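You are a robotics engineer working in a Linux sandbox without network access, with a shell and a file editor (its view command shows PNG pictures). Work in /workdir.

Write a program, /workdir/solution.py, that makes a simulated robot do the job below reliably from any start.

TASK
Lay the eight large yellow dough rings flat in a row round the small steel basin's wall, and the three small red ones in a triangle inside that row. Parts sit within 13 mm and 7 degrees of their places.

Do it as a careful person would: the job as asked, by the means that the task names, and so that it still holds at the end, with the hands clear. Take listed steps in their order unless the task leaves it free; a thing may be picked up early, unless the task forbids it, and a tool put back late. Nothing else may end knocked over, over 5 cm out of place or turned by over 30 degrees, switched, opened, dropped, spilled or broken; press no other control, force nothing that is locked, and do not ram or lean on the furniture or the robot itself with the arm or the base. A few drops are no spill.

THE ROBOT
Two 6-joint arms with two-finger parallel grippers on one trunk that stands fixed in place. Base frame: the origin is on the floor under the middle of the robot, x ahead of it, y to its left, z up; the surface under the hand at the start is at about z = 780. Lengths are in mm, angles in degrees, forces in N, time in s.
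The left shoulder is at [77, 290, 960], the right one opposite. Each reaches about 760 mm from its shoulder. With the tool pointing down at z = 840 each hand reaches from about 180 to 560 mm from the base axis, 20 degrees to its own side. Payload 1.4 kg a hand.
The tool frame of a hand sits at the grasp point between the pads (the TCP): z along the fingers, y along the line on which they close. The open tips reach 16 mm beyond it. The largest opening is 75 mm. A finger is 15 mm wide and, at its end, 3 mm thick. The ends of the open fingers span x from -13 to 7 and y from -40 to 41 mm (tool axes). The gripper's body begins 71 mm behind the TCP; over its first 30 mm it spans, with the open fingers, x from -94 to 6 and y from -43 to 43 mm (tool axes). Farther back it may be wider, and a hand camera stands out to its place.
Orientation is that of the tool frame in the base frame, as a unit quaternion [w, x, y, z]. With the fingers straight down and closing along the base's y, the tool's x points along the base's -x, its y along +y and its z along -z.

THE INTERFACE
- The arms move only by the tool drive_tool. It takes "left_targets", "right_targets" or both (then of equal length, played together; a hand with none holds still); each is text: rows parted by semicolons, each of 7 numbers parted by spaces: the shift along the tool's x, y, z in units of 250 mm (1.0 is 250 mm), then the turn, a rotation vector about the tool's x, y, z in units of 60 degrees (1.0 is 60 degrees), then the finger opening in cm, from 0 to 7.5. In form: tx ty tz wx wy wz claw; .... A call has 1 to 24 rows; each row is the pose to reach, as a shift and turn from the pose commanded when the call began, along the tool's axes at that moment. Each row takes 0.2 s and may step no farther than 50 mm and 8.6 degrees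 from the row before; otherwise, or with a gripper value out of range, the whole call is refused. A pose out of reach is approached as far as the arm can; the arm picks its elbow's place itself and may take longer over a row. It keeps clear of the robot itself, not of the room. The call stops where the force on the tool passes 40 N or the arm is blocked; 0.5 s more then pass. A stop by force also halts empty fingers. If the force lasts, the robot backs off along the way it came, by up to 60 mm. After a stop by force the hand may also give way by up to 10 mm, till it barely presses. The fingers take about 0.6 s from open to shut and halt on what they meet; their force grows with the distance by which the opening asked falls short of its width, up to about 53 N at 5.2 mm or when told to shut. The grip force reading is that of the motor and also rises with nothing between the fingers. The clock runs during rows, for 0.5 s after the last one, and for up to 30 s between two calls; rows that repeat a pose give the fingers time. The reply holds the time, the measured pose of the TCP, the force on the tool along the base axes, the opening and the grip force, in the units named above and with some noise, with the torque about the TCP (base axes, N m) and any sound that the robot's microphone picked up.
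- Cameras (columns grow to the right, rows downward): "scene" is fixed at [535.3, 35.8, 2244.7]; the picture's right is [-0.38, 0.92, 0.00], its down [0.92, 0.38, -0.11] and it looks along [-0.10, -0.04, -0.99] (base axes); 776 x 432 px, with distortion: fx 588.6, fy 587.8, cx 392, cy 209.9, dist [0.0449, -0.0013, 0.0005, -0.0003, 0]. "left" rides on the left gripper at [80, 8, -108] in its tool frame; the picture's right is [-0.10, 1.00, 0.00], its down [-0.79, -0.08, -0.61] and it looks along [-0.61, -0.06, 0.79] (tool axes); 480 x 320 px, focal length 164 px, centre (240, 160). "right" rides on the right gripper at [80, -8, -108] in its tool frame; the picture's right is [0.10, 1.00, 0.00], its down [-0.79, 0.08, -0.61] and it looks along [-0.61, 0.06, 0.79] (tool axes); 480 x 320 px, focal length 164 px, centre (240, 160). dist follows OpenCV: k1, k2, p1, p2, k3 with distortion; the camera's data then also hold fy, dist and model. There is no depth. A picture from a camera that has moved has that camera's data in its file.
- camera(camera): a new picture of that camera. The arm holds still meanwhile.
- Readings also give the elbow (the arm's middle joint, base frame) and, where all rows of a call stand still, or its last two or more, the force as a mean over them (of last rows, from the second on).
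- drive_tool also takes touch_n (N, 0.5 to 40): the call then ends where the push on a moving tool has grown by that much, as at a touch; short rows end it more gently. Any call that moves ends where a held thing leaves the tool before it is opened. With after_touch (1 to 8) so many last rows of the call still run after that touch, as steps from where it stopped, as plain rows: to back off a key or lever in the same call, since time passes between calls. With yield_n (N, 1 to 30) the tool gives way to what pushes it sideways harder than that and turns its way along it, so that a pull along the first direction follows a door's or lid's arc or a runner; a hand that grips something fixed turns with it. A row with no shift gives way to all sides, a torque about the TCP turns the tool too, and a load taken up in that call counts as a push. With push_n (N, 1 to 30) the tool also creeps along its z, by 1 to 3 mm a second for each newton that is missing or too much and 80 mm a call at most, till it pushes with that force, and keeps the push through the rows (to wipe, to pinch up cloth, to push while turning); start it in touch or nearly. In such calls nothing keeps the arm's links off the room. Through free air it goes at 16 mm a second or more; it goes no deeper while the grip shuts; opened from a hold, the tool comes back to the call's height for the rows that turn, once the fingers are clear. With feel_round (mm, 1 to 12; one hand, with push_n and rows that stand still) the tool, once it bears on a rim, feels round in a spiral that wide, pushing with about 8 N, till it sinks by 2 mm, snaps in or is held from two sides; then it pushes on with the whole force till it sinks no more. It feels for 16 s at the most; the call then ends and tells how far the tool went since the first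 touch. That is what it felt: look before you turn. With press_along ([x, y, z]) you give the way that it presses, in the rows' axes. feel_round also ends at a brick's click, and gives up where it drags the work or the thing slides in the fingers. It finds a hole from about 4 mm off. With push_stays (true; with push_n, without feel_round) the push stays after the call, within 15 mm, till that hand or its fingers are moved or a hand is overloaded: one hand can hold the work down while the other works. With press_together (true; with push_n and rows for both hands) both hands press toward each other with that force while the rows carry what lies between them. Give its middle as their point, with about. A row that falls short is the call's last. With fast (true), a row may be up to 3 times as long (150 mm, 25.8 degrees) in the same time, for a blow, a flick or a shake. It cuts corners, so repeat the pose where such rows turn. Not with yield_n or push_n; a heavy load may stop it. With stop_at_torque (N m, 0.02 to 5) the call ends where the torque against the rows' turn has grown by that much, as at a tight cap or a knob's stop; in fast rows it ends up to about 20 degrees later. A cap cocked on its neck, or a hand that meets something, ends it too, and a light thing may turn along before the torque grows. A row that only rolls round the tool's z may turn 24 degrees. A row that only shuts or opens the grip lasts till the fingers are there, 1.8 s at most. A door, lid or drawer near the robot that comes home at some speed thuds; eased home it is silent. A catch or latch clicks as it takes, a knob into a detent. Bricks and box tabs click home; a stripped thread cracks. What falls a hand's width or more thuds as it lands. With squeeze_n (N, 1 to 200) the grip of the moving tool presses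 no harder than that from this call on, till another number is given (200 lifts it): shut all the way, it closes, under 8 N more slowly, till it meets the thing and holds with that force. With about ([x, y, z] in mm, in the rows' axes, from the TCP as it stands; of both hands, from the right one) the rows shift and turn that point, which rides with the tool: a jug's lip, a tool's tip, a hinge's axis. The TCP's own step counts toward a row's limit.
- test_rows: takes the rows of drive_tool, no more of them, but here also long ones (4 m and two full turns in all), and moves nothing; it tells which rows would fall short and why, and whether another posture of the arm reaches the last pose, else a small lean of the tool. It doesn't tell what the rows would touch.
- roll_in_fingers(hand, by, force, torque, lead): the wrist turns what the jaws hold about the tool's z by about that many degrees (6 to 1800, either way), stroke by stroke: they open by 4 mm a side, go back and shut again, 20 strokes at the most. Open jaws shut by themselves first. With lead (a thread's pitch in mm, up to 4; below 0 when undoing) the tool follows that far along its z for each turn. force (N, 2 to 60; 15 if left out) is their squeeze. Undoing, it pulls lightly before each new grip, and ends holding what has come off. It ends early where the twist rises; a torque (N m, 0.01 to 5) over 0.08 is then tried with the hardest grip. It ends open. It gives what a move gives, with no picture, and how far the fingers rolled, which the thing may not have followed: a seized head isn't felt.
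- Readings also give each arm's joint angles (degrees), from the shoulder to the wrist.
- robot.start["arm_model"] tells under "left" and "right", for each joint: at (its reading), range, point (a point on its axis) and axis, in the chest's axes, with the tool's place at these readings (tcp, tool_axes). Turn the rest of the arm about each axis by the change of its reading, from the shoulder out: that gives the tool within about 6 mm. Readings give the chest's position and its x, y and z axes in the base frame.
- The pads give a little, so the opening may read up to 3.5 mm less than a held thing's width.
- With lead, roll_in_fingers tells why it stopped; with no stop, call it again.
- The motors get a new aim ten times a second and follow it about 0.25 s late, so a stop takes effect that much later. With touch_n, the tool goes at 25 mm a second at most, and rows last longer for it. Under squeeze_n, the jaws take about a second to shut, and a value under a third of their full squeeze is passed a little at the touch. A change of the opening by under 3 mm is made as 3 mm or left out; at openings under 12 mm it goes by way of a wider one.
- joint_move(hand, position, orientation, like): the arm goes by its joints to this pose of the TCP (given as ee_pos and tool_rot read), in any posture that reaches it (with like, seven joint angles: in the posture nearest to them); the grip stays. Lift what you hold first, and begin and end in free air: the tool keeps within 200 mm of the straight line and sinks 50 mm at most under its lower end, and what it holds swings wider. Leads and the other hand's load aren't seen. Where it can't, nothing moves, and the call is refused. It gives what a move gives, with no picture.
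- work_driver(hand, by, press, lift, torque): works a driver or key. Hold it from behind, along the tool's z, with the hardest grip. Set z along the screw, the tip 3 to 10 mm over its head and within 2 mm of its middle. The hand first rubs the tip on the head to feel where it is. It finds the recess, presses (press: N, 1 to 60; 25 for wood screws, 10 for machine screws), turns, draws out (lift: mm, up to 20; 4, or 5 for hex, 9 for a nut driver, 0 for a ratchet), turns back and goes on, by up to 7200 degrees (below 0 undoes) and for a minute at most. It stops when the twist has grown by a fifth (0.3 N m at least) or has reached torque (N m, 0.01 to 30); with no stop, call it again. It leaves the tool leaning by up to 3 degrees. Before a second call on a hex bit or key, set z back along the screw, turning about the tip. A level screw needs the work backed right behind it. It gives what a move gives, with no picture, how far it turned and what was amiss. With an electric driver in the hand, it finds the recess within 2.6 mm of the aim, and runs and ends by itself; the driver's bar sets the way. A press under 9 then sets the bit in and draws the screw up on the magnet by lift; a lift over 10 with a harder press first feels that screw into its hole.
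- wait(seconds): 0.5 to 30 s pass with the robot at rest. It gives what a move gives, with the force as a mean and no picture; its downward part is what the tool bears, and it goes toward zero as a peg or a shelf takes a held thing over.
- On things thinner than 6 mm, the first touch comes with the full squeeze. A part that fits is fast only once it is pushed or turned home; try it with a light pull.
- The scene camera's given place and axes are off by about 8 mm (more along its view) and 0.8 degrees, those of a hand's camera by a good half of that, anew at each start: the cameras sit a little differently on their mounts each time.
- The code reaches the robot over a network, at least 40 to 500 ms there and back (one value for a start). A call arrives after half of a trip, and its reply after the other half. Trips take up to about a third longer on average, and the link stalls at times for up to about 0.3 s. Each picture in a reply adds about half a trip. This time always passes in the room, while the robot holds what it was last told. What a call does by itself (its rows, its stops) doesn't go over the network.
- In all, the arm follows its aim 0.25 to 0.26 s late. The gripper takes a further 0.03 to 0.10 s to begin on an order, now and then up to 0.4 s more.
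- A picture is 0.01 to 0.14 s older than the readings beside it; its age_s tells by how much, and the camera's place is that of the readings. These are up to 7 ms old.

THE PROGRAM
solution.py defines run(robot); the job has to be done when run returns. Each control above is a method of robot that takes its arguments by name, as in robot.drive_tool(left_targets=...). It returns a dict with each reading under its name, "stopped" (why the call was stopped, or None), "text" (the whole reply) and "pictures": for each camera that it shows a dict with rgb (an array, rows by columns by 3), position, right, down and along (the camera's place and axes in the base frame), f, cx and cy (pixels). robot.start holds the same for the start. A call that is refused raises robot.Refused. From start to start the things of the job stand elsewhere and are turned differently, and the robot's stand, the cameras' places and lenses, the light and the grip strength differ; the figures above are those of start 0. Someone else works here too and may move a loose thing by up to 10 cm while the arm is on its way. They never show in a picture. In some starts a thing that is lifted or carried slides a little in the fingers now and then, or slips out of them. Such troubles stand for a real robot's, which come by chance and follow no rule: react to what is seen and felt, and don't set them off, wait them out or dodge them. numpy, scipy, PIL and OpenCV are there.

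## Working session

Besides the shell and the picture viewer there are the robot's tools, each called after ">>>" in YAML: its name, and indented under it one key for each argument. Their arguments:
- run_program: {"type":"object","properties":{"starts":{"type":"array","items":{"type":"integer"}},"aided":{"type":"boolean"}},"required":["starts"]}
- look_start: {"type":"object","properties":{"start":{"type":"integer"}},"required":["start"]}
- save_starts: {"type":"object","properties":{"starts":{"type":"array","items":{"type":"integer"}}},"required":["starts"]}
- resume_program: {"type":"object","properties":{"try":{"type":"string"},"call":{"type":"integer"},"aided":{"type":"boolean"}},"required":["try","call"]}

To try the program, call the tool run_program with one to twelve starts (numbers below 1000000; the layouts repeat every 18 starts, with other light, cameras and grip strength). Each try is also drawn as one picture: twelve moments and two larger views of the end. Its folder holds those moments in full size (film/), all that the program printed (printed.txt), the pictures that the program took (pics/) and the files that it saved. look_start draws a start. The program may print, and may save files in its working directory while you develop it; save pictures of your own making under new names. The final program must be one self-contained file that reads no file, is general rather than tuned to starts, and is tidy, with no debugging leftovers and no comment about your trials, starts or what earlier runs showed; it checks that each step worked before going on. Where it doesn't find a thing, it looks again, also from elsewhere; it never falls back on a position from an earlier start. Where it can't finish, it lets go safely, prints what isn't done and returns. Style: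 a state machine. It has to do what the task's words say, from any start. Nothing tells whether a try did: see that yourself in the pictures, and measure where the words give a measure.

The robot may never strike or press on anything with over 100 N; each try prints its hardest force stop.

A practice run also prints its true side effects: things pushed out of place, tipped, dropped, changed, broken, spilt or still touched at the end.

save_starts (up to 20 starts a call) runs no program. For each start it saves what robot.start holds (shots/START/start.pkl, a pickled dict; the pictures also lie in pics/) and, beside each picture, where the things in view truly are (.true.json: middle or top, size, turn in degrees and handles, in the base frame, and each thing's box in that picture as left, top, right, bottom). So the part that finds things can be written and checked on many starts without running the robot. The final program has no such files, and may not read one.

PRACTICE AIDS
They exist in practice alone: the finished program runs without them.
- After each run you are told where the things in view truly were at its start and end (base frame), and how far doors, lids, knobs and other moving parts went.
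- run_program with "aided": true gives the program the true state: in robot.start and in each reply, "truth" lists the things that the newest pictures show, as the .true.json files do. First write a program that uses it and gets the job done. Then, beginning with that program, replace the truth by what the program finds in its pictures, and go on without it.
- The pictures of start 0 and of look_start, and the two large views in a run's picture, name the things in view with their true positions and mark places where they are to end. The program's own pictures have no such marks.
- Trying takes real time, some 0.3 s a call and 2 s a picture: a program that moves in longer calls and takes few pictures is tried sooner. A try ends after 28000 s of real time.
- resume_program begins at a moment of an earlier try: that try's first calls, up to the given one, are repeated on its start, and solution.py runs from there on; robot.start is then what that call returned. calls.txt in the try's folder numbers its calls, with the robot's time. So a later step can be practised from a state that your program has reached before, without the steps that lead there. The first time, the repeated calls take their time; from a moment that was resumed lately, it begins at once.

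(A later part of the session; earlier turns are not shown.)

```bash
cd /workdir; sed -n 420,900p solution.py
```

```text
        turned = angle_between(normal, guess.normal)      # one view fits two ways of leaning alike
        quality = np.array(quality) - 0.3 * (turned > 3 * tilt_spread + 20)
        score = quality.mean() - 0.002 * turned
        if quality[0] > 0.5 and seen[0] > 0.35 and turned < 58 and score > best_score:
            fitted = [(v, c) for (v, _), c in zip(sightings, centres)]
            best, best_score = Ring(guess.kind, centres[0], normal, quality[0], fitted), score
    return best


def find_rings(view, grid, resting, spread, tilt_spread):
    """All rings on a part of the table, the surest first; resting(kind, point) tells how one would lie."""
    rings = []
    for kind, radius in RADIUS.items():
        values = grid.resample(view, view.maps[kind], TABLE_Z + 12)
        on, seen = grid.band_mean(values, radius - 4, radius + 4)
        hole, _ = grid.band_mean(values, 0, radius - 8)
        labels, count = ndimage.label(values > 0.5)
        blobs = [grid.xy[labels == label] for label in range(1, count + 1)]
        blobs = [cells for cells in blobs if 0.3 < len(cells) * grid.CELL ** 2 / (4 * np.pi * radius * TUBE) < 1.8]
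        found = []
        for seed in [*grid.peaks((on - hole) * (seen > 0.4), 0.25, 12), *(cells.mean(0) for cells in blobs)]:
            guess = resting(kind, seed)
            if all(apart(guess.centre, ring.centre) > 10 for ring in found):
                found += filter(None, [locate_ring(view, guess, 7.5, spread, tilt_spread)])
        for cells in blobs:                   # from afar, a leaning ring may show no hole
            guess = resting(kind, cells.mean(0))
            if (view.pixels_per_mm(guess.centre) * (radius - TUBE) < 5
                    and abs(norm(cells - cells.mean(0)).max() - radius - TUBE) < 5):
                found.append(guess)
        for ring in sorted(found, key=lambda ring: -ring.quality):
            if all(other.kind != kind or apart(ring.centre, other.centre) > 10 for other in rings):
                rings.append(ring)
    return rings


def locate_basin(view, guess, spread, tilt_spread=0.7, captures=(10.0,)):
    """The basin's rim near a guess of its middle, or None; its quality is the share of it that was found."""
    centre, normal = guess, UP
    for capture in captures:
        fit = fit_outline("steel", [(view, centre)], normal, spread, tilt_spread, capture)
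        (centre,), normal, (fitting,), (seen,) = fit
    return Ring("steel", centre, normal, fitting * seen) if fitting > 0.45 and fitting * seen > 0.1 else None


def find_basin(view, grid, spread, tilt_spread=0.7):
    """The basin's rim anywhere on a part of the table, if much of it is in view; else None."""
    values = grid.resample(view, view.maps["steel"], RIM_Z)
    edge = RIM_RADIUS + RIM_TUBE
    wall, seen = grid.band_mean(values, edge - 9, edge - 2)
    around, _ = grid.band_mean(values, edge + 2, edge + 9)
    seeds = grid.peaks((wall - around) * (seen > 0.4), 0.25, 20)[:3]
    rims = (locate_basin(view, at_height(seed, RIM_Z), spread, tilt_spread, (20.0, 8.0)) for seed in seeds)
    return max((rim for rim in rims if rim and rim.quality > 0.35), key=lambda rim: rim.quality, default=None)


def find_fingertip(view, bare, point):
    """The direction to the fingertip near a point, or None; bare shows what is behind it."""
    left, top = np.round(view.project(point)).astype(int) - (20, 16)
    window = np.s_[top:top + 38, left:left + 41]
    front, back = (v.rgb[window][..., :2].mean(-1) for v in (view, bare))
    contrast = back - np.percentile(front[-8:], 15)
    cover = np.clip(((back - front) / np.maximum(contrast, 10) - 0.15) / 0.7, 0, 1)
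    labels, _ = ndimage.label(cover > 0.5)
    if not labels[-12:].any():
        return None
    cover *= ndimage.binary_dilation(labels == np.bincount(labels[-12:].ravel())[1:].argmax() + 1, iterations=3)
    width = cover.sum(1)
    row = int(np.argmax(width >= 1.8))        # half the width of the blunt end, whatever the blur
    if not 3 <= row < 30:
        return None
    column = np.average(np.arange(41), weights=cover[row - 1:row + 2].sum(0))
    if contrast[row - 3:row + 5, max(int(column) - 4, 0):int(column) + 6].min() < 25:
        return None
    pixel = (left + column, top + row - (width[row] - 1.8) / (width[row] - width[row - 1]))
    return unit(view.axes @ np.r_[(pixel - view.middle) / view.focal, 1])


# ---------------------------------------------------------------------------- the arms

JOINTS = [0, 1, 3, 4, 5, 6]                   # of the seven readings; the third is a dummy
ELBOW, ROLL = 2, 5
TRAVEL_Z = 842.0                              # fingertips and rings pass over the basin from here up
ASKED_STEP, STEP = 2.1, 2.8                   # the fingers' shortest step: as it is asked for, and as it is made
FELT = 0.45                                   # N: the least squeeze that tells of a ring
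TOUCH = 2.0                                   # N: a push that ends a careful move
SIZE_TRUST = {"steel": 0.6, "yellow": 0.55, "red": 0.18}      # in the distance that a thing's size tells of


class Stopped(Exception):
    """The robot ended a move early."""


class Slipping(Stopped):
    """The robot took the held thing for lost; a light grip may set that off, too."""


class Touch(Stopped):
    """A careful move has met something."""


def posture(azimuth, pitch, yaw, roll):
    """The tool's axes for the angles of the arm's plane and of the wrist."""
    return about(2, azimuth) @ about(1, pitch) @ about(0, yaw) @ about(2, roll) @ DOWNWARD


def wrist_angles(azimuth, rotation):
    """The inverse of posture: pitch, yaw and roll."""
    m = about(2, -azimuth) @ rotation @ DOWNWARD
    return np.degrees([np.arctan2(m[..., 0, 2], m[..., 2, 2]), -np.arcsin(np.clip(m[..., 1, 2], -1, 1)),
                       np.arctan2(m[..., 1, 0], m[..., 1, 1])])


def upward(rotation):
    """The steepest way up that keeps a ring midway between the fingers."""
    return unit(UP - rotation[:, 1] * rotation[2, 1])


def phasor(degrees):
    return np.exp(1j * np.radians(degrees))


class Kinematics:
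    """An arm that swings about the vertical, pitches thrice, yaws and rolls.

    Points in the arm's plane are complex numbers: height + 1j * distance from the base.
    """

    def __init__(self, start, side):
        model = start["arm_model"][side]
        chest, origin = np.array(start["chest axes"]), np.array(start["chest position"])
        points = np.array(model["point"])[JOINTS] @ chest + origin
        axes = np.array(model["axis"])[JOINTS] @ chest
        tool = Rotation.from_matrix((np.array(model["tool_axes"]) @ chest).T).as_matrix()
        wrist = points[5] + axes[5] * ((points[4] - points[5]) @ axes[5])
        outward = unit(np.cross(axes[1], UP))
        self.base = at_height(points[0], 0.0)
        self.wrist = (wrist - np.array(model["tcp"]) @ chest - origin) @ tool
        chain = (np.vstack([points[1:4], wrist]) - self.base) @ (UP + 1j * outward)
        upper, fore, link = np.diff(chain)
        pitch, yaw, roll = wrist_angles(bearing(outward), tool)
        self.shoulder, self.upper, self.fore = chain[0], abs(upper), abs(fore)
        self.link = link / phasor(pitch)
        # The angles of the plane, the links and the wrist are gearing @ joints + zero.
        self.gearing = np.diag(np.sign([axes[0] @ UP, 1, 1, 1, axes[4] @ outward, axes[5] @ UP]))
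        self.gearing[[2, 3, 3], [1, 1, 2]] = 1
        angles = np.r_[bearing(outward), np.angle([upper, fore], deg=True), pitch, yaw, roll]
        self.zero = angles - self.gearing @ np.array(model["at"])[JOINTS]
        self.limits = np.array(model["range"])[JOINTS].T
        self.limits[0, ELBOW] = self.zero[1] - self.zero[2] + 7       # just short of straight

    def forward(self, joints):
        azimuth, upper, fore, pitch, yaw, roll = (joints @ self.gearing.T + self.zero).T
        rotation = posture(azimuth, pitch, yaw, roll)
        wrist = self.shoulder + self.upper * phasor(upper) + self.fore * phasor(fore) + self.link * phasor(pitch)
        place = self.base + heading(azimuth) * wrist.imag[..., None] + UP * wrist.real[..., None]
        return place - rotation @ self.wrist, rotation

    def inverse(self, position, rotation, least_bend=0.0):
        """The joints for tool poses; out of reach, the arm points at them with the least bend."""
        wrist = position + rotation @ self.wrist - self.base
        azimuth = bearing(wrist)
        pitch, yaw, roll = wrist_angles(azimuth, rotation)
        span = wrist[..., 2] + 1j * norm(wrist[..., :2]) - self.shoulder - self.link * phasor(pitch)
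        cosine = (abs(span) ** 2 - self.upper ** 2 - self.fore ** 2) / (2 * self.upper * self.fore)
        bend = np.maximum(np.degrees(np.arccos(np.clip(cosine, -1, 1))), least_bend)
        upper = np.angle(span / (self.upper + self.fore * phasor(bend)), deg=True)
        return self.joints_for(np.stack([azimuth, upper, upper + bend, pitch, yaw, roll], -1))

    def joints_for(self, angles):
        return (angles - self.zero) @ np.linalg.inv(self.gearing).T

    def outreach(self, joints):
        """How far the wrist is held out from the shoulder."""
        _, upper, fore, *_ = self.gearing @ joints + self.zero
        return (self.upper * phasor(upper) + self.fore * phasor(fore)).imag

    def margins(self, joints):
        return np.minimum(joints - self.limits[0], self.limits[1] - joints)

    def room(self, joints):
        """The gap between the hand and the robot's own body."""
        position, rotation = self.forward(joints)
        balls = position[..., None, :] + BALLS @ rotation.swapaxes(-1, -2)
        to_plate, to_base = norm(np.maximum(abs(balls) - PLATE, 0)), apart(balls, self.base) - BASE_RADIUS
        return (np.minimum(to_plate, to_base) - BALL_RADII).min(-1)

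    def between(self, first, last):
        """Joints that ease the tool from one pose to another, straight in height and radius."""
        (start, end), turns = self.forward(np.array([first, last]))
        angle = max(np.degrees(norm(turn_vector(turns[0].T @ turns[1]))), abs(last - first)[[0, ROLL]].max())
        count = int(np.ceil(max(norm(end - start) / 26, angle / 5))) + 1
        part = 0.5 - 0.5 * np.cos(np.pi * np.arange(1, count + 1) / count)
        plain = first + np.outer(part, last - first)
        ends = np.array([(bearing(p - self.base), apart(p, self.base), p[2]) for p in (start, end)])
        azimuth, radius, height = (ends[0] + np.outer(part, ends[1] - ends[0])).T
        places = self.base + heading(azimuth) * radius[:, None] + np.outer(height, UP)
        exact = self.inverse(places, self.forward(plain)[1])
        return np.where((self.margins(exact) > 0).all(1)[:, None], exact, plain)


class Arm:
    """An arm with its hand and camera, corrected for joint friction and for crooked readings."""
    FRICTION = np.array([0.5, 0.37, 1.0, 1.13, 0.9, 0.82])    # by how much a moving motor trails its aim
    SAG = np.array([0.0, 0.0, 0.21, 0.0, 0.0, 0.0])           # and by how much its load drags it on
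    PER_MM = np.outer([0.0033, 0.0007], np.eye(6)[1])         # both grow with the arm's outreach
    PLAY = np.array([0.2, 0.06, 0.04, 0.08, 0.1, 0.05])       # by how much a link trails its motor
    SPREAD = np.array([2.5, 2.5, 2.5, 2.5, 2.5, 3.0, 25.0, 25.0, 4.0])    # of offsets and shift

    def __init__(self, robot, side, arms):
        self.robot, self.side, self.arms = robot, side, arms
        self.kinematics = Kinematics(robot.start, side)
        self.aim = self.motors(robot.start)   # the joints of the commanded pose
        self.read(robot.start)
        self.opening = min(self.width, 75.0)
        self.forget()
        view = View(robot.start["pictures"][side])
        position, rotation = self.pose()
        self.mount = self.given_mount = (view.position - position) @ rotation
        self.mount_axes = rotation.T @ view.axes
        self.tip_rays = {-1: [], 1: []}       # from the camera to each fingertip, in the tool frame
        self.parked = False
        self.gripped = self.held = None       # the ring in the tool frame: as taken, and as last seen

    # Poses

    def motors(self, reply):
        rotation = Rotation.from_quat(np.roll(reply[self.side + "_tool_rot"], -1)).as_matrix()
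        return self.kinematics.inverse(np.array(reply[self.side + "_ee_pos"]), rotation)

    def settle(self, motors):
        self.joints = motors - self.PLAY * np.clip((self.aim - motors) / 0.15, -1, 1)

    def read(self, reply):
        self.settle(self.motors(reply))
        self.width = reply[self.side + "_gripper_width"]
        self.squeeze = reply[self.side + "_gripper_force"]
        if reply["stopped"]:                  # then both arms are told to stay where they are
            for arm in self.arms:
                arm.aim = arm.motors(reply)
            reason = reply["stopped"]
            raise (Slipping if "left the tool" in reason else Touch if "as was asked" in reason else Stopped)(reason)

    def pose(self):
        position, rotation = self.kinematics.forward(self.joints + self.offsets)
        return position + self.shift, rotation

    def solve(self, position, rotation):
        return self.kinematics.inverse(position - self.shift, rotation, 12.0) - self.offsets

    def strain(self, position, rotation):
        """A cost for poses near the end of the arm's reach or near the robot's body; infinite beyond."""
        joints = self.solve(position, rotation)
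        margins, room = self.kinematics.margins(joints), self.kinematics.room(joints)
        cost = excess([10, 10, 28, 10, 10, 10] - margins, np.array([5, 5, 8, 5, 5, 8])).sum(-1) + excess(25 - room, 8)
        return np.where((margins > [4, 4, 12, 3, 4, 4]).all(-1) & (room > 10), cost, np.inf)

    def overhang(self, rotation):
        """How far the fingertips, or the ring that they hold, reach below the TCP."""
        lowest = (fingertips(self.opening) @ rotation[2]).min()
        if self.held:
            ring = self.held.carried(np.zeros(3), rotation)
            lowest = min(lowest, ring.centre[2] - ring.radius * norm(ring.normal[:2]) - TUBE)
        return -lowest

    def over(self, place, rotation, gap):
        """Where the TCP is when the held ring hangs over a place, with this gap under all."""
        return at_height(place - rotation @ self.held.centre, place[2] - TUBE + gap + self.overhang(rotation))

    def tucked(self, azimuth):
        """Joints with the hand drawn in high above the table."""
        return self.kinematics.joints_for(np.array([azimuth, 8.0, 84.0, 0.0, 0.0, 0.0]))

    def azimuth(self, joints):
        return (self.kinematics.gearing @ joints + self.kinematics.zero)[0]

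    # Moves

    def lag(self, joints, way):
        """How far the aims have to be ahead of joints that turn this way (signs)."""
        friction, sag = [self.FRICTION, self.SAG] + self.PER_MM * self.kinematics.outreach(joints)
        return way * (friction + self.PLAY) - sag

    def drive(self, aims, openings, **options):
        """Give the robot a row for each aim (joints) and opening."""
        openings = np.broadcast_to(openings, len(aims))
        for i in range(0, len(aims), 24):
            origin, frame = self.kinematics.forward(self.aim)
            positions, rotations = self.kinematics.forward(np.array(aims[i:i + 24]))
            rows = np.column_stack([(positions - origin) @ frame / 250,
                                    np.degrees(turn_vector(frame.T @ rotations)) / 60, openings[i:i + 24] / 10])
            text = "; ".join(" ".join(f"{value:.6f}" for value in row) for row in rows)
            reply = self.robot.drive_tool(**{self.side + "_targets": text}, **options)
            self.aim, self.opening = aims[i:i + 24][-1], openings[i:i + 24][-1]
            self.read(reply)
            if "out of reach" in reply["text"]:
                self.correct_aim()
                break

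    def correct_aim(self):
        """The robot has set the commanded pose back: it lies no farther from the joints than they trail."""
        self.aim = self.joints + np.clip(self.aim - self.joints, self.lag(self.joints, -1), self.lag(self.joints, 1))

    def glide(self, aims, stride=46.0, **options):
        """Pass through the aims in rows of at most this stride, and come to rest."""
        rows = []
        for first, last in zip([self.aim, *aims], aims):
            (start, end), turns = self.kinematics.forward(np.array([first, last]))
            angle = np.degrees(norm(turn_vector(turns[0].T @ turns[1])))
            rows.extend(np.linspace(first, last, int(max(norm(end - start) / stride, angle / 8)) + 2)[1:])
        self.drive(rows + [rows[-1]] * 2, self.opening, **options)

    def lead(self, path):
        """The aims that lead each joint along a path by as much as it trails."""
        aims, aim, reached, way = [], self.aim, self.joints, np.zeros(6, int)
        for joints in path:
            moving = abs(joints - reached) > 0.08
            new_way = np.where(moving, np.sign(joints - reached), way).astype(int)
            if (new_way != way).any() and not way.all():      # take up the slack before setting off
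                aim = np.where(new_way != way, reached + self.lag(reached, new_way), aim)
                aims.append(aim)
            aim = np.where(moving, joints + self.lag(joints, new_way), aim)
            aims.append(aim)
            reached, way = np.where(moving, joints, reached), new_way
        return aims

    def follow(self, goals, stride=46.0):
        """Move through the goals (joints); whether a slip was real is left to the next look."""
        for _ in range(8):
            path = [self.joints]
            for goal in np.clip(goals, *self.kinematics.limits):
                path.extend(self.kinematics.between(path[-1], goal))
            with suppress(Slipping):
                self.glide(self.lead(path[1:]), stride)
                break
        reached, wanted = self.kinematics.forward(np.array([self.joints, path[-1]]))[0]
        if norm(wanted - reached) > 25:
            self.correct_aim()
            raise Stopped("the hand fell short of its goal")

    def travel(self, position, rotation):
        """Go to a pose at travelling height, from another such pose or from the parking place."""
        goal = self.solve(position, rotation)
        goals = [self.tucked(self.azimuth(goal)), goal] if self.parked else [goal]
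        self.parked = False
        self.follow(goals)

    def hover(self, position, rotation):
        self.travel(at_height(position, TRAVEL_Z + self.overhang(rotation)), rotation)

    def descent(self, position, rotation):
        """Joints for a lower pose, pitched a little if that spares the shoulder and elbow from turning back."""
        pitches = np.arange(-3, 3.1, 0.25)
        axis = heading(self.azimuth(self.joints) + 90)
        goals = self.solve(position, turn(np.outer(np.radians(pitches), axis)) @ rotation)
        onward = (goals - self.joints)[:, 1:4] * (1, 1, -1)
        cost = excess(abs(pitches), 1.5) + excess((0.7, 1.2, 1.0) - onward, np.array([0.5, 1.0, 1.0])).sum(1)
        return np.clip(goals[np.argmin(cost)], *self.kinematics.limits)

    def lower(self, position, rotation):
        self.follow([self.descent(position, rotation)])

    def touch_down(self, position, rotation, beyond):
        """Creep down to a pose and a little beyond, then cease to push; tells whether the hand met something."""
        end, stopped_at = position - beyond * upward(rotation), np.inf
        for _ in range(4):
            aims = self.lead([self.descent(end, rotation)])
            try:
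                self.glide(aims[:1])          # taking up the slack would pass for a touch
                self.glide(aims[-1:], 2.5, touch_n=TOUCH)
            except (Touch, Slipping):
                height = self.pose()[0][2]
                if height < position[2] + 4 or height > stopped_at - 1:
                    break
                stopped_at = height
            else:
                with suppress(Slipping):
                    self.glide([self.joints + self.lag(self.joints, 0)])
                break
        return self.pose()[0][2] > end[2] + 2.5

    def rise(self):
        """Go straight up to travelling height; at the end of its reach, the hand leans outward for that."""
        position, rotation = self.pose()
        for pitch in np.radians(range(0, -25, -3)):
            leant = turn(pitch * heading(self.azimuth(self.joints) + 90)) @ rotation
            goal = self.solve(at_height(position, max(position[2], TRAVEL_Z + self.overhang(leant))), leant)
            if self.kinematics.margins(goal)[ELBOW] > 12:
                break
        self.follow([goal])

    def park(self):
        """Swing out of the scene camera's view; the move by joints also sets the commanded pose anew."""
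        if self.parked:
            return
        self.follow([self.tucked(self.azimuth(self.joints))])
        goal = self.tucked(75.0 * np.sign(self.kinematics.base[1]))
        position, rotation = self.kinematics.forward(goal)
        reply = self.robot.joint_move(hand=self.side, position=position.tolist(),
                                      orientation=np.roll(Rotation.from_matrix(rotation).as_quat(), 1).tolist(),
                                      like=np.insert(goal, 2, 0.0).tolist())
        self.aim = goal
        self.read(reply)
        self.parked = True

    # The fingers

    def open(self, opening):
        with suppress(Slipping):
            self.drive([self.aim], opening)

    def take(self, ring, grip):
        """Close on a ring (in the tool frame) in short steps: longer ones overshoot and dent it.

        Tells whether that was done; it is not if the hand gives way upward after its touch.
        """
        height = self.pose()[0][2]
        self.open(grip + 2 * STEP)
        if self.pose()[0][2] > height + 3:
            return False
        for _ in range(3):
            if self.width > grip + STEP / 2:
                self.open(self.width - ASKED_STEP)
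        self.opening = self.width
        self.gripped = self.held = ring
        return True

    def let_go(self, opening):
        self.gripped = self.held = None
        self.open(opening)
        self.rise()

    # The camera

    def look(self):
        """A picture, posed in the table's frame, with the hand itself masked."""
        view = View(self.robot.camera(camera=self.side)["pictures"][self.side])
        rotation = view.axes @ self.mount_axes.T
        self.settle(self.kinematics.inverse(view.position - rotation @ self.given_mount, rotation))
        position, rotation = self.pose()
        view.position, view.axes = position + rotation @ self.mount, rotation @ self.mount_axes
        parts = [corners(((-30, 9), np.array([-1, 1]) * max(48, self.width / 2 + 28), (-100, -66)))]
        for side in (-1, 1):
            parts += [finger(self.width, side)[:11], finger(self.width, side)[10:]]
        for part in parts:
            view.hide(position + part @ rotation.T)
        return view

    def check_held(self, view):
        """See how the ring now sits in the fingers, and mask it; tells whether it is seen or felt."""
        position, rotation = self.pose()
        guess = self.gripped.carried(position, rotation)
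        round_again = view.unsquashed(guess.centre, rotation[:, 1], self.width / (guess.width + 0.6))
        seen = locate_ring(round_again, guess, 10.0, (4, 4, 2), 10.0)
        found = seen and norm(seen.centre - guess.centre) < 18 and abs((seen.centre - position) @ rotation[:, 1]) < 3.5
        if found and seen.quality > 0.6:
            seen = seen.in_tool(position, rotation)
            shift, ray = seen.centre - self.gripped.centre, unit(seen.centre - self.mount)
            along = ray * (shift @ ray)       # this shows only in the ring's size
            pivot = shrink(np.cross(self.gripped.normal, seen.normal) * (0, 1, 0), np.radians(5))
            self.held = Ring(seen.kind, seen.centre - along + shrink(along, 2), turn(pivot) @ self.gripped.normal)
        ring = self.held.carried(position, rotation)
        around = spokes(ring.normal, 24)
        coloured = view.sample(view.maps[ring.kind], view.project(ring.centre + ring.radius * around)) > 0.5
        view.hide(ring.centre + ring.width / 2 * around, 4)
        return found or coloured.mean() > 0.2 or self.squeeze > FELT

    @staticmethod
    def wide_tip(side):
        return (FINGERTIP + (0, 37.5, 0)) * (1, side, 1)

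    def sight_fingertips(self, wide):
        """Find the fingertips in a picture taken wide open, against one taken nearly shut."""
        self.open(12.0)
        narrow = self.look()
        position, rotation = self.pose()
        for side, rays in self.tip_rays.items():
            ray = find_fingertip(wide, narrow, position + rotation @ self.wide_tip(side))
            if ray is not None:
                rays.append(ray @ rotation)

    def fit_mount(self):
```

```bash
cd /workdir; sed -n 900,1360p solution.py
```

```text
    def fit_mount(self):
        """Place the camera on the hand where the rays to both fingertips meet."""
        matrix, pull = np.eye(3) / 400, self.given_mount / 400
        for side, rays in self.tip_rays.items():
            if rays:
                ray = unit(np.median(rays, 0))
                across = np.eye(3) - np.outer(ray, ray)
                matrix, pull = matrix + across, pull + across @ self.wide_tip(side)
        self.mount = np.linalg.solve(matrix, pull)

    def knows_fingertips(self):
        """Whether most sightings of each fingertip, and at least two, agree."""
        return all(rays and np.sum(angle_between(unit(np.median(rays, 0)), np.array(rays)) < 0.3) >= 2
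                   for rays in self.tip_rays.values())

    def note(self, view, seen, place):
        """Remember that what the view shows as seen (a ring or the rim) lies at place on the table."""
        point = (seen.centre - view.position) @ view.axes
        distance, along = norm(point), np.outer(unit(point), unit(point))
        sideways, lengthways = 1.5 + distance / 300, 1 + distance ** 2 / (18000 * SIZE_TRUST[seen.kind])
        self.landmarks.append((self.joints, point, (np.eye(3) - along) / sideways + along / lengthways, place.copy()))

    def note_level(self, view, rim, place):
        """Remember that the rim, which the view shows as a whole, is level: its axis runs straight up."""
        point = (rim.centre + 3000 * rim.normal - view.position) @ view.axes
        self.landmarks.append((self.joints, point, np.eye(3) / (3000 * np.radians(0.45)), place + 3000 * UP))

    def note_touch(self, height):
        """Remember that the lower fingertip stands on a surface of this height."""
        position, rotation = self.pose()
        tips = fingertips(self.width)
        tip, up = tips[np.argmin(tips @ rotation[2])], rotation[2] @ self.mount_axes
        self.landmarks.append((self.joints, (tip - self.mount) @ self.mount_axes, np.outer(up, up) / 1.2,
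                               at_height(position + rotation @ tip, height)))

    def anchor(self, view, seen, place):
        """Shift the arm's frame, till the next refit, so that what is seen comes to lie at place."""
        ray, shift = seen.centre - view.position, place - seen.centre
        shift -= ray * (1 - SIZE_TRUST[seen.kind]) * shift[2] / ray[2]
        self.shift, view.position = self.shift + shift, view.position + shift

    def forget(self):
        self.offsets, self.shift = np.zeros(6), np.zeros(3)       # from the readings to the table
        self.landmarks = []                   # (joints, point in the camera's frame, weights, place on the table)

    def refit(self):
        """Fit the joints' offsets and the shift to all landmarks."""
        if not self.landmarks:
            return
        joints, points, weights, places = map(np.array, zip(*self.landmarks))

        def misfits(x):
            position, rotation = self.kinematics.forward(joints + x[:6])
            in_tool = np.einsum("ni,nij->nj", places - position - x[6:], rotation)
            error = (in_tool - self.mount) @ self.mount_axes - points
            return np.r_[np.einsum("nij,nj->ni", weights, error).ravel(), x / self.SPREAD]

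        fit = least_squares(misfits, np.r_[self.offsets, self.shift], loss="soft_l1", x_scale=self.SPREAD)
        self.offsets, self.shift = fit.x[:6], fit.x[6:]


# ---------------------------------------------------------------------------- the table

SURE = 0.72                                   # no look-alike of a ring reaches this quality


def opened(mask, size):
    """A mask without its parts that are narrower than so many cells."""
    return ndimage.binary_opening(mask, np.ones((size, size)))


def cells_of(mask):
    return np.argwhere(mask)[:, ::-1].astype(np.int32)


class Table:
    """What a scene picture shows: the basin, the boards, the rings and any other things."""

    def __init__(self, view, basin, doubted):
        self.basin = basin                    # the middle of its rim
        self.phase = dict.fromkeys(COUNT, 0.0)            # how the row and the triangle are turned
        self.balked = []                      # (place, the camera's side) where a ring could not be set down
        grid = self.grid = Grid(*WORKSPACE)
        yellowness, redness, light = (np.nan_to_num(grid.resample(view, image, BOARD_Z))
                                      for image in (view.yellowness, view.redness, view.rgb[..., 1]))
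        cloth = (yellowness > view.cloth - 0.13) & (abs(redness) < 0.1)
        redness -= np.median(redness[cloth])
        shade = light / np.median(light[cloth])
        cloth &= (redness > -0.03) | (shade > 0.8)
        top = np.zeros(cloth.shape, np.uint8)
        cv2.fillConvexPoly(top, cv2.convexHull(cells_of(opened(cloth, 7))), 1)
        self.top = top == 1
        covered = self.top & ~cloth & (apart(grid.xy, basin[:2]) > RIM_RADIUS + 10) & (redness < 0.3)

        wood = opened(covered & (redness > 0.04) & (yellowness < view.cloth - 0.1), 4)
        grain = ndimage.gaussian_gradient_magnitude(light, 1) / (light + 1)
        labels, count = ndimage.label(wood)
        boards = np.zeros(wood.shape, np.uint8)
        for label in range(1, count + 1):
            part = labels == label
            box = cv2.minAreaRect(cells_of(part))
            plain = np.median(grain[part]) < 0.032
            if plain and min(box[1]) * grid.CELL > 60 and part.sum() > 0.45 * np.prod(box[1]):
                cv2.fillConvexPoly(boards, np.int32(np.round(16 * cv2.boxPoints(box))), 1, shift=4)
        outside, inside = (ndimage.distance_transform_edt(boards == value) for value in (0, 1))
        self.off_board = ndimage.gaussian_filter((outside - inside) * grid.CELL, 1.5)
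        glare = (shade > 1.1) & (yellowness > 0.35 * view.cloth) & (redness < 0.03)
        others = opened(covered & ~glare & (self.off_board > 8), 15) | (light == 0)       # or what is out of sight
        self.others = ndimage.binary_dilation(others, iterations=12)

        self.rings = []
        view.allow_for_glare(basin)
        for ring in find_rings(view, grid, self.resting, (30, 30, 1.5), 6.0):
            suspect = grid.look_up(self.others, ring.centre) or any(apart(ring.centre, p) < 15 for p in doubted)
            if self.lacks(ring.kind) and (ring.quality > SURE or not suspect):
                self.rings.append(self.resting(ring.kind, ring.centre))

    def inherit(self, earlier):
        """Take over what was known of the rings that have not moved, or that this picture misses."""
        for old in earlier.rings:
            if earlier.holds(old.centre):     # it goes along with the basin
                old = replace(old, centre=old.centre + self.basin - earlier.basin)
            ring = self.ring_at(old.kind, old.centre, 18)
            if ring:
                ring.tries, ring.failed = max(ring.tries, old.tries), old.failed
                if apart(ring.centre, old.centre) < 8:
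                    ring.examined, ring.faulty = old.examined, old.faulty
                if ring.examined:
                    ring.centre[2], ring.normal = old.centre[2], old.normal
            elif self.lacks(old.kind):
                self.rings.append(replace(old, guessed=True))
        self.balked = earlier.balked
        for kind, phase in earlier.phase.items():
            centres = [ring.centre for ring in self.rings if ring.kind == kind and self.holds(ring.centre)]
            self.phase[kind] = max([phase] + [bearing(centre - self.basin) for centre in centres], key=lambda turned:
                                   sum(apart(self.places(kind, turned), c).min() < TOLERANCE for c in centres))

    def take_in(self, seen):
        """Bring the rings on the boards up to date with those that a hand camera has seen."""
        for ring in seen:
            if self.holds(ring.centre):       # the steel mirrors rings that aren't there
                continue
            known = self.ring_at(ring.kind, ring.centre, 12)
            if known:
                known.centre = at_height(ring.centre, known.centre[2])
            else:
                self.rings.append(self.resting(ring.kind, ring.centre))

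    def ring_at(self, kind, point, within):
        return next((ring for ring in self.rings if ring.kind == kind and apart(ring.centre, point) < within), None)

    def lacks(self, kind):
        return sum(ring.kind == kind for ring in self.rings) < COUNT[kind]

    def holds(self, point):
        """Whether a point lies over the basin."""
        return apart(point, self.basin) < RIM_RADIUS

    def resting(self, kind, point):
        """A ring as it would lie at a point: flat, on another, or leaning on the basin's wall or a board's edge."""
        point, radius = at_height(point, RIM_Z), RADIUS[kind]
        beyond, distance = self.grid.look_up(self.off_board, point), apart(point, self.basin)
        base, lean, away = TABLE_Z, 0.0, unit(point - self.basin)
        if self.holds(point):
            overlap = distance + radius + TUBE - FLOOR_RADIUS
            base, lean = FLOOR_Z, min(1.2 * overlap / radius, 1.2) * (overlap > TOLERANCE)
            away = -away
        elif beyond < 0:
            base = BOARD_Z
        elif distance < RIM_RADIUS + radius - 1:
            lean = np.arccos(max((distance - RIM_RADIUS - RIM_TUBE) / radius, 0.3))
        elif beyond < radius + 2:
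            around = spokes(UP, 12)
            away = unit(self.grid.look_up(self.off_board, point + 8 * around) @ around)
            lean = np.arctan2(BOARD_Z - TABLE_Z, radius + beyond)
        height = base + TUBE + max(radius * np.sin(lean), self.raised(kind, point))
        return Ring(kind, at_height(point, height), UP * np.cos(lean) + away * np.sin(lean))

    def raised(self, kind, point):
        """By how much a ring at a point is raised by a larger one under its middle."""
        return 2 * TUBE * any(ring.radius > max(RADIUS[kind], apart(ring.centre, point)) for ring in self.rings)

    def seat(self, ring, normal):
        """Set how a ring leans, and with that how high its middle lies."""
        by_edge = abs(self.grid.look_up(self.off_board, ring.centre)) < ring.width / 2 + 4
        propped = by_edge or self.gaps(ring.kind, ring.centre, ring).min() < 0
        if angle_between(normal, UP) < FLAT[ring.kind] or not propped:
            ring.normal, base = UP, self.height(ring.centre + 8 * spokes(UP, 4)).max()
        else:
            ring.normal, base = normal, self.height(ring.centre + ring.radius * unit(at_height(normal, 0)))
        lift = max(ring.radius * norm(ring.normal[:2]), self.raised(ring.kind, ring.centre))
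        ring.centre = at_height(ring.centre, base + TUBE + lift)
        ring.examined = True

    def height(self, points):
        """Of the floor, board or cloth under points."""
        outside = np.where(self.grid.look_up(self.off_board, points) < 3, BOARD_Z, TABLE_Z)
        return np.where(self.holds(points), FLOOR_Z, outside)

    def wall_distance(self, points):
        """From points to the basin's wall, taken in a section through its middle."""
        foot, top = np.array([FLOOR_RADIUS + RIM_TUBE, FLOOR_Z]), np.array([RIM_RADIUS, RIM_Z])
        offset = np.stack([apart(points, self.basin), points[..., 2]], -1) - foot
        part = np.clip(offset @ (top - foot) / np.sum((top - foot) ** 2), 0, 1)
        return norm(offset - part[..., None] * (top - foot)) - RIM_TUBE

    def hides(self, eyes, points):
        """Whether the basin's wall or the robot's mounting plate stands between cameras and points."""
        rays = (eyes - points) / (eyes - points)[..., 2:]
        at_rim, at_plate = (points + rays * (z - points[..., 2:]) for z in (RIM_Z, PLATE[2]))
        return (self.holds(at_rim) != self.holds(points)) | (at_plate[..., 0] < PLATE[0])

    def places(self, kind, phase=None):
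        """Where the rings of a kind belong."""
        angles = (self.phase[kind] if phase is None else phase) + 360 * np.arange(COUNT[kind]) / COUNT[kind]
        return at_height(self.basin, FLOOR_Z + TUBE) + PATTERN[kind] * heading(angles)

    def is_placed(self, ring):
        return not ring.faulty and apart(self.places(ring.kind), ring.centre).min() < TOLERANCE

    def is_doubtful(self, ring):
        """Whether a ring should lie in its place, but is unseen, or may rest on the wall or on another."""
        wall, *others = self.gaps(ring.kind, ring.centre, ring)
        return self.is_placed(ring) and not ring.examined and (ring.guessed or min(wall + 3, *others, 1) < 0.5)

    def shows(self, point):
        """Whether the middle of the basin or of a ring is at a point."""
        return any(apart(point, middle) < 6 for middle in [self.basin] + [ring.centre for ring in self.rings])

    def free_places(self, kind):
        """The places that still want a ring, the farthest from the robot first."""
        placed = [ring for ring in self.rings if ring.kind == kind and self.is_placed(ring)]
        free = [place for place in self.places(kind) if all(apart(place, ring.centre) > TOLERANCE for ring in placed)]
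        return sorted(free, key=lambda place: -norm(place[:2]))

    def gaps(self, kind, points, but=None):
        """For a ring at each point: its gap to the basin's wall (first) and to each other ring."""
        outer, distance = RADIUS[kind] + TUBE, apart(points, self.basin)
        wall = np.where(self.holds(points), FLOOR_RADIUS - distance, distance - RIM_RADIUS - RIM_TUBE) - outer
        return np.array([wall] + [apart(points, ring.centre) - outer - ring.radius - TUBE
                                  for ring in self.rings if ring is not but])

    def roomiest(self, kind, place, but=None):
        """The point near a place that leaves a ring room all round, and its least gap."""
        steps = np.arange(-6, 6.1, 0.5)
        shifts = corners((steps, steps, [0]))
        shifts = shifts[norm(shifts) <= 6]
        gaps = self.gaps(kind, place + shifts, but)
        best = np.argmin(excess(1 - gaps[0], 1) + excess(3 - gaps[1:], 1).sum(0) + excess(norm(shifts), 2))
        return place + shifts[best], gaps[:, best].min()

    def lets_slide(self, shift):
        """Whether the basin can slide by a shift without meeting anything or leaving the table's top."""
        if not self.grid.look_up(self.top, self.basin + shift + FLOOR_RADIUS * spokes(UP, 36)).all():
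            return False
        rim = self.basin + (RIM_RADIUS + RIM_TUBE) * spokes(UP, 72)
        swept = rim[(rim - self.basin) @ shift > 0] + np.multiply.outer(np.linspace(0.1, 1, 10), shift)[:, None]
        swept = swept[apart(swept, self.basin) > RIM_RADIUS + 6]
        return not (np.any(self.grid.look_up(self.off_board, swept) < 0) or self.grid.look_up(self.others, swept).any()
                    or any(np.any(apart(swept, ring.centre) < ring.width / 2 + 3) for ring in self.rings))

    def spare_spots(self, kind, but=None):
        """Points on the bare boards and in the basin where a ring can be laid aside."""
        cells = self.grid.xy[::12, ::12][self.off_board[::12, ::12] < -RADIUS[kind] - 8]
        spots = [at_height(cell, BOARD_Z + TUBE) for cell in cells]
        spots += [at_height(self.basin, FLOOR_Z + TUBE) + shift
                  for shift in np.vstack([np.zeros(3), 30 * spokes(UP, 6), 60 * spokes(UP, 12)])]
        return [spot for spot in spots if self.gaps(kind, spot, but).min() > 8]


# ---------------------------------------------------------------------------- planning

REACH = 570.0                                 # from an arm's base; beyond it the hand leans too far to see well
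DETOUR_COST = 6.0                             # of laying a ring down on the way
HEMMED_IN = 175.0                             # a ring this near the basin's middle may be hard to get at
SLIDING_OPENING = 60.0
SHIFTS = (np.arange(20, 151, 10)[:, None, None] * heading(np.arange(0, 360, 5))).reshape(-1, 3)       # of the basin
CLOSING, SLANT, _ = corners((np.arange(0, 360, 6), np.arange(-45, 46, 5), [0])).T
POSTURES = about(2, CLOSING) @ about(1, SLANT) @ DOWNWARD     # all with the fingertips level


@dataclass
class Grips:
    """Ways for a hand to hold a ring across its width; each field has one entry for each way."""
    rotation: np.ndarray
    position: np.ndarray
    normal: np.ndarray                        # the ring's normal in the tool frame
    cost: np.ndarray

    def __getitem__(self, index):
        return Grips(*(values[index] for values in vars(self).values()))

    def best(self, count):
        order = np.argsort(self.cost)[:count]
        return self[order[np.isfinite(self.cost[order])]]


def approach_opening(table, ring):
    return ring.width + (8 if table.holds(ring.centre) else 16)


def find_grips(arm, table, ring, picking, but, pinch_x=PINCH_X):
    """The ways to take a ring where it lies, or to lay one there; but is the ring that moves."""
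    rotation = turn(unit(np.cross(UP, ring.normal)) * np.radians(ring.tilt)) @ POSTURES
    opening = approach_opening(table, ring) if picking else GRIP[ring.kind] + 3

    # The fingers go as far past the middle of the strand as the surface under them lets them.
    ends = np.vstack([fingertips(opening), fingertips(GRIP[ring.kind])]) - (pinch_x, 0, TIP_Z)
    ends = ring.centre + ends @ rotation.swapaxes(1, 2)
    surface = np.maximum(table.height(ends), ring.centre[2] - TUBE if ring.tilt < 10 else TABLE_Z)
    depth = np.minimum((ends[..., 2] - surface).min(1) / np.maximum(-rotation[:, 2, 2], 0.1), 7.5)
    position = ring.centre - rotation[:, :, 0] * pinch_x - rotation[:, :, 2] * (TIP_Z - depth)[:, None]

    normal = ring.normal @ rotation
    eye = position + rotation @ arm.mount
    grazing = angle_between(unit(eye - ring.centre), UP)
    cost = excess(angle_between(-rotation[:, :, 2], UP), 30) + excess(grazing - 54, 5)
    if picking:
        cost += excess(abs(SLANT), 35) + excess(4 - depth, 2)
        cost += excess(angle_between(normal, unit(arm.mount - FINGERTIP)) - 45, 14)
        cost += 10 * table.hides(eye[:, None] + 15 * UP, ring.centre + ring.radius * spokes(ring.normal, 8)).mean(1)
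    failed = ring.failed if picking else [side for place, side in table.balked if apart(place, ring.centre) < 15]
    cost += sum(4 * (angle_between(rotation[:, :, 0], side) < 25) for side in failed)
    cost[(depth < 0.5) | (grazing > 82) if picking else (depth < -3) | (grazing > 72)] = np.inf
    above = position + (TRAVEL_Z + TUBE - ring.centre[2]) * UP
    cost += np.maximum(arm.strain(position, rotation), arm.strain(above, rotation))
    grips = Grips(rotation, position, normal, cost).best(600)

    hand = np.vstack([finger(opening, -1).reshape(-1, 3), finger(opening, 1).reshape(-1, 3),
                      lattice(BODY), lattice(CAMERA), corners(WRIST)])
    points = grips.position[:, None] + hand @ grips.rotation.swapaxes(1, 2)
    tips, upper = points[:, hand[:, 2] > -10], points[:, hand[:, 2] < -10]
    clear = (upper[..., 2] - table.height(upper)).min(1)
    if apart(ring.centre, table.basin) < RIM_RADIUS + 150:
        bulk = points[:, hand[:, 2] < -60]    # this stays above the rim
        over_rim = np.maximum(bulk[..., 2] - RIM_Z - 5, apart(bulk, table.basin) - RIM_RADIUS - 20)
        clear = np.min([clear, table.wall_distance(points).min(1), over_rim.min(1)], 0)
    for other in table.rings:
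        if other is not but and apart(other.centre, ring.centre) < 100:
            clear = np.minimum(clear, other.distance(tips).min(1))
    over_others = table.grid.look_up(table.others, points[:, ::4]).sum(1)
    grips.cost += np.where(clear > 0, excess(7 - clear, 2.5), np.inf) + np.sqrt(4 * over_others)
    return grips.best(300)


def pair_up(picks, drops):
    """The cheapest pick for any of the drops, and that cost; a ring keeps its slant in the fingers."""
    if not len(picks.cost) or not len(drops.cost):
        return None, np.inf
    slant = np.degrees(np.arccos(np.clip(picks.normal @ drops.normal.T, -1, 1)))
    cost = picks.cost[:, None] + drops.cost + np.where(slant < 42, excess(slant, 12), np.inf)
    best = np.argmin(cost.min(1))
    return picks[best], cost[best].min()


@dataclass
class Transfer:
    """A ring's way to a place."""
    arm: Arm
    ring: Ring
    place: np.ndarray
    grip: Grips
    cost: float


def cheapest(transfers):
    best = min(transfers, key=lambda transfer: transfer.cost, default=None)
    return best if best and np.isfinite(best.cost) else None


def plan_transfer(arms, table, rings, place):
    """The best transfer of one of these rings to a place, or to a spot on the way there; or None.

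    With place None, the ring is only to be laid aside.
    """
    kind, moved = rings[0].kind, rings[0] if len(rings) == 1 else None
    picks = {(arm, ring): find_grips(arm, table, ring, True, ring) for arm in arms for ring in rings}

    def grips_at(point, picking):
        return {arm: find_grips(arm, table, Ring(kind, point), picking, moved) for arm in arms}

    def transfers_to(point, drops, extra):
        for (arm, ring), ways in picks.items():
            grip, cost = pair_up(ways, drops[arm])
            yield Transfer(arm, ring, point, grip, cost + extra + 2 * ring.tries * (moved is None))

    options = []
    if place is not None:
        drops = grips_at(place, False)
        options = list(transfers_to(place, drops, 0.0))
        if cheapest(options) and cheapest(options).cost < DETOUR_COST + 1:
            return cheapest(options)
    spots = [spot for spot in table.spare_spots(kind, moved) if all(apart(spot, r.centre) > 20 for r in rings)]
    spots = [spot for spot in spots if place is not None or not table.holds(spot)]
    shared = sorted(spots, key=lambda spot: max(apart(spot, arm.kinematics.base) for arm in arms))[:6]
    for spot in shared + sorted(spots, key=lambda spot: apart(spot, rings[0].centre))[:3]:
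        onward = 0.0
        if place is not None:
            onward = min(pair_up(ways, drops[arm])[1] for arm, ways in grips_at(spot, True).items())
        options += transfers_to(spot, grips_at(spot, False), onward + DETOUR_COST)
    return cheapest(options)


def plan_drop(arm, table, place):
    """The tool's axes for laying the held ring flat at a place, or None."""
    drops = find_grips(arm, table, Ring(arm.held.kind, place), False, None, arm.held.centre[0])
    drops.cost += excess(angle_between(drops.normal, arm.held.normal), 12)
    return next(iter(drops.best(1).rotation), None)


def farthest(arms, points):
    """How far the remotest of some points is from the nearer arm."""
    return np.min([apart(points, arm.kinematics.base + arm.shift) for arm in arms], 0).max(-1)


def shifts_into_reach(arms, table):
    """The shifts of the basin that bring its far places nearer, best first."""
    places = table.places("yellow")
    reach = farthest(arms, places + SHIFTS[:, None])
    order = np.argsort(excess(reach - REACH + 25, 10) + excess(norm(SHIFTS), 45))
    return SHIFTS[order][reach[order] < farthest(arms, places) - 15]


def shifts_clear_of(arms, table, ring):
    """The shifts of the basin that leave room for the fingers beside a ring, best first."""
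    cost = excess(farthest(arms, table.places("yellow") + SHIFTS[:, None]) - REACH, 10) + excess(norm(SHIFTS), 45)
    shifts = SHIFTS[np.argsort(cost)]
    return shifts[(apart(table.basin + shifts, ring.centre) > HEMMED_IN + 5) & (norm(shifts) <= 80)]


def plan_slide(arms, table, shift):
    """An arm, the tool's axes and the TCP's stroke that slide the basin by the inside or the outside of its wall."""
    if not table.lets_slide(shift):
        return None
    way, slants, options = unit(shift), np.arange(10, 36, 5), []
    for facing, clear, touching in ((-way, 82.0, 112.0), (way, -154.0, -122.0)):
        stations = [clear, touching, touching + norm(shift)]
        start, meeting, end = at_height(table.basin, RIM_Z + 3) + np.outer(stations, way)
        rotations = about(2, bearing(facing)) @ about(1, -slants) @ DOWNWARD
        tips = np.linspace(start, meeting, 8)[:, None] + fingertips(SLIDING_OPENING) @ rotations[2].T
        if any(ring.distance(tips).min() < 4 for ring in table.rings):
            continue
        for arm in arms:
            costs = excess(abs(slants - 18), 10) + sum(arm.strain(point + rise * UP, rotations)
                                                       for point in (start, end) for rise in (0, 40))
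            options.append((costs.min(), (arm, rotations[np.argmin(costs)], (start, end))))
    cost, stroke = min(options, key=lambda option: option[0], default=(np.inf, None))
    return stroke if np.isfinite(cost) else None


def viewpoint(arm, table, point, roll, distance=270.0):
    """A pose from which the hand camera sees a point just beyond the fingers, or None."""
    pitch, yaw, turned = corners((np.arange(-40, 21, 5), np.arange(-30, 31, 10), roll + np.arange(-60, 61, 20))).T
    rotation = posture(bearing(point - arm.kinematics.base), pitch, yaw, turned)
    sight = arm.mount + distance * arm.mount_axes @ unit(np.array([0, -0.27, 1]))
    position = point - rotation @ sight
    slant = angle_between(rotation @ (arm.mount - sight), UP)
    cost = arm.strain(position, rotation) + excess(slant, 20) + excess(abs(turned - roll), 25) + excess(abs(yaw), 25)
    lowest = position[:, 2] + (rotation[:, 2] @ fingertips(75.0).T).min(1)
    cost[lowest < TRAVEL_Z] = np.inf
    if table:
```

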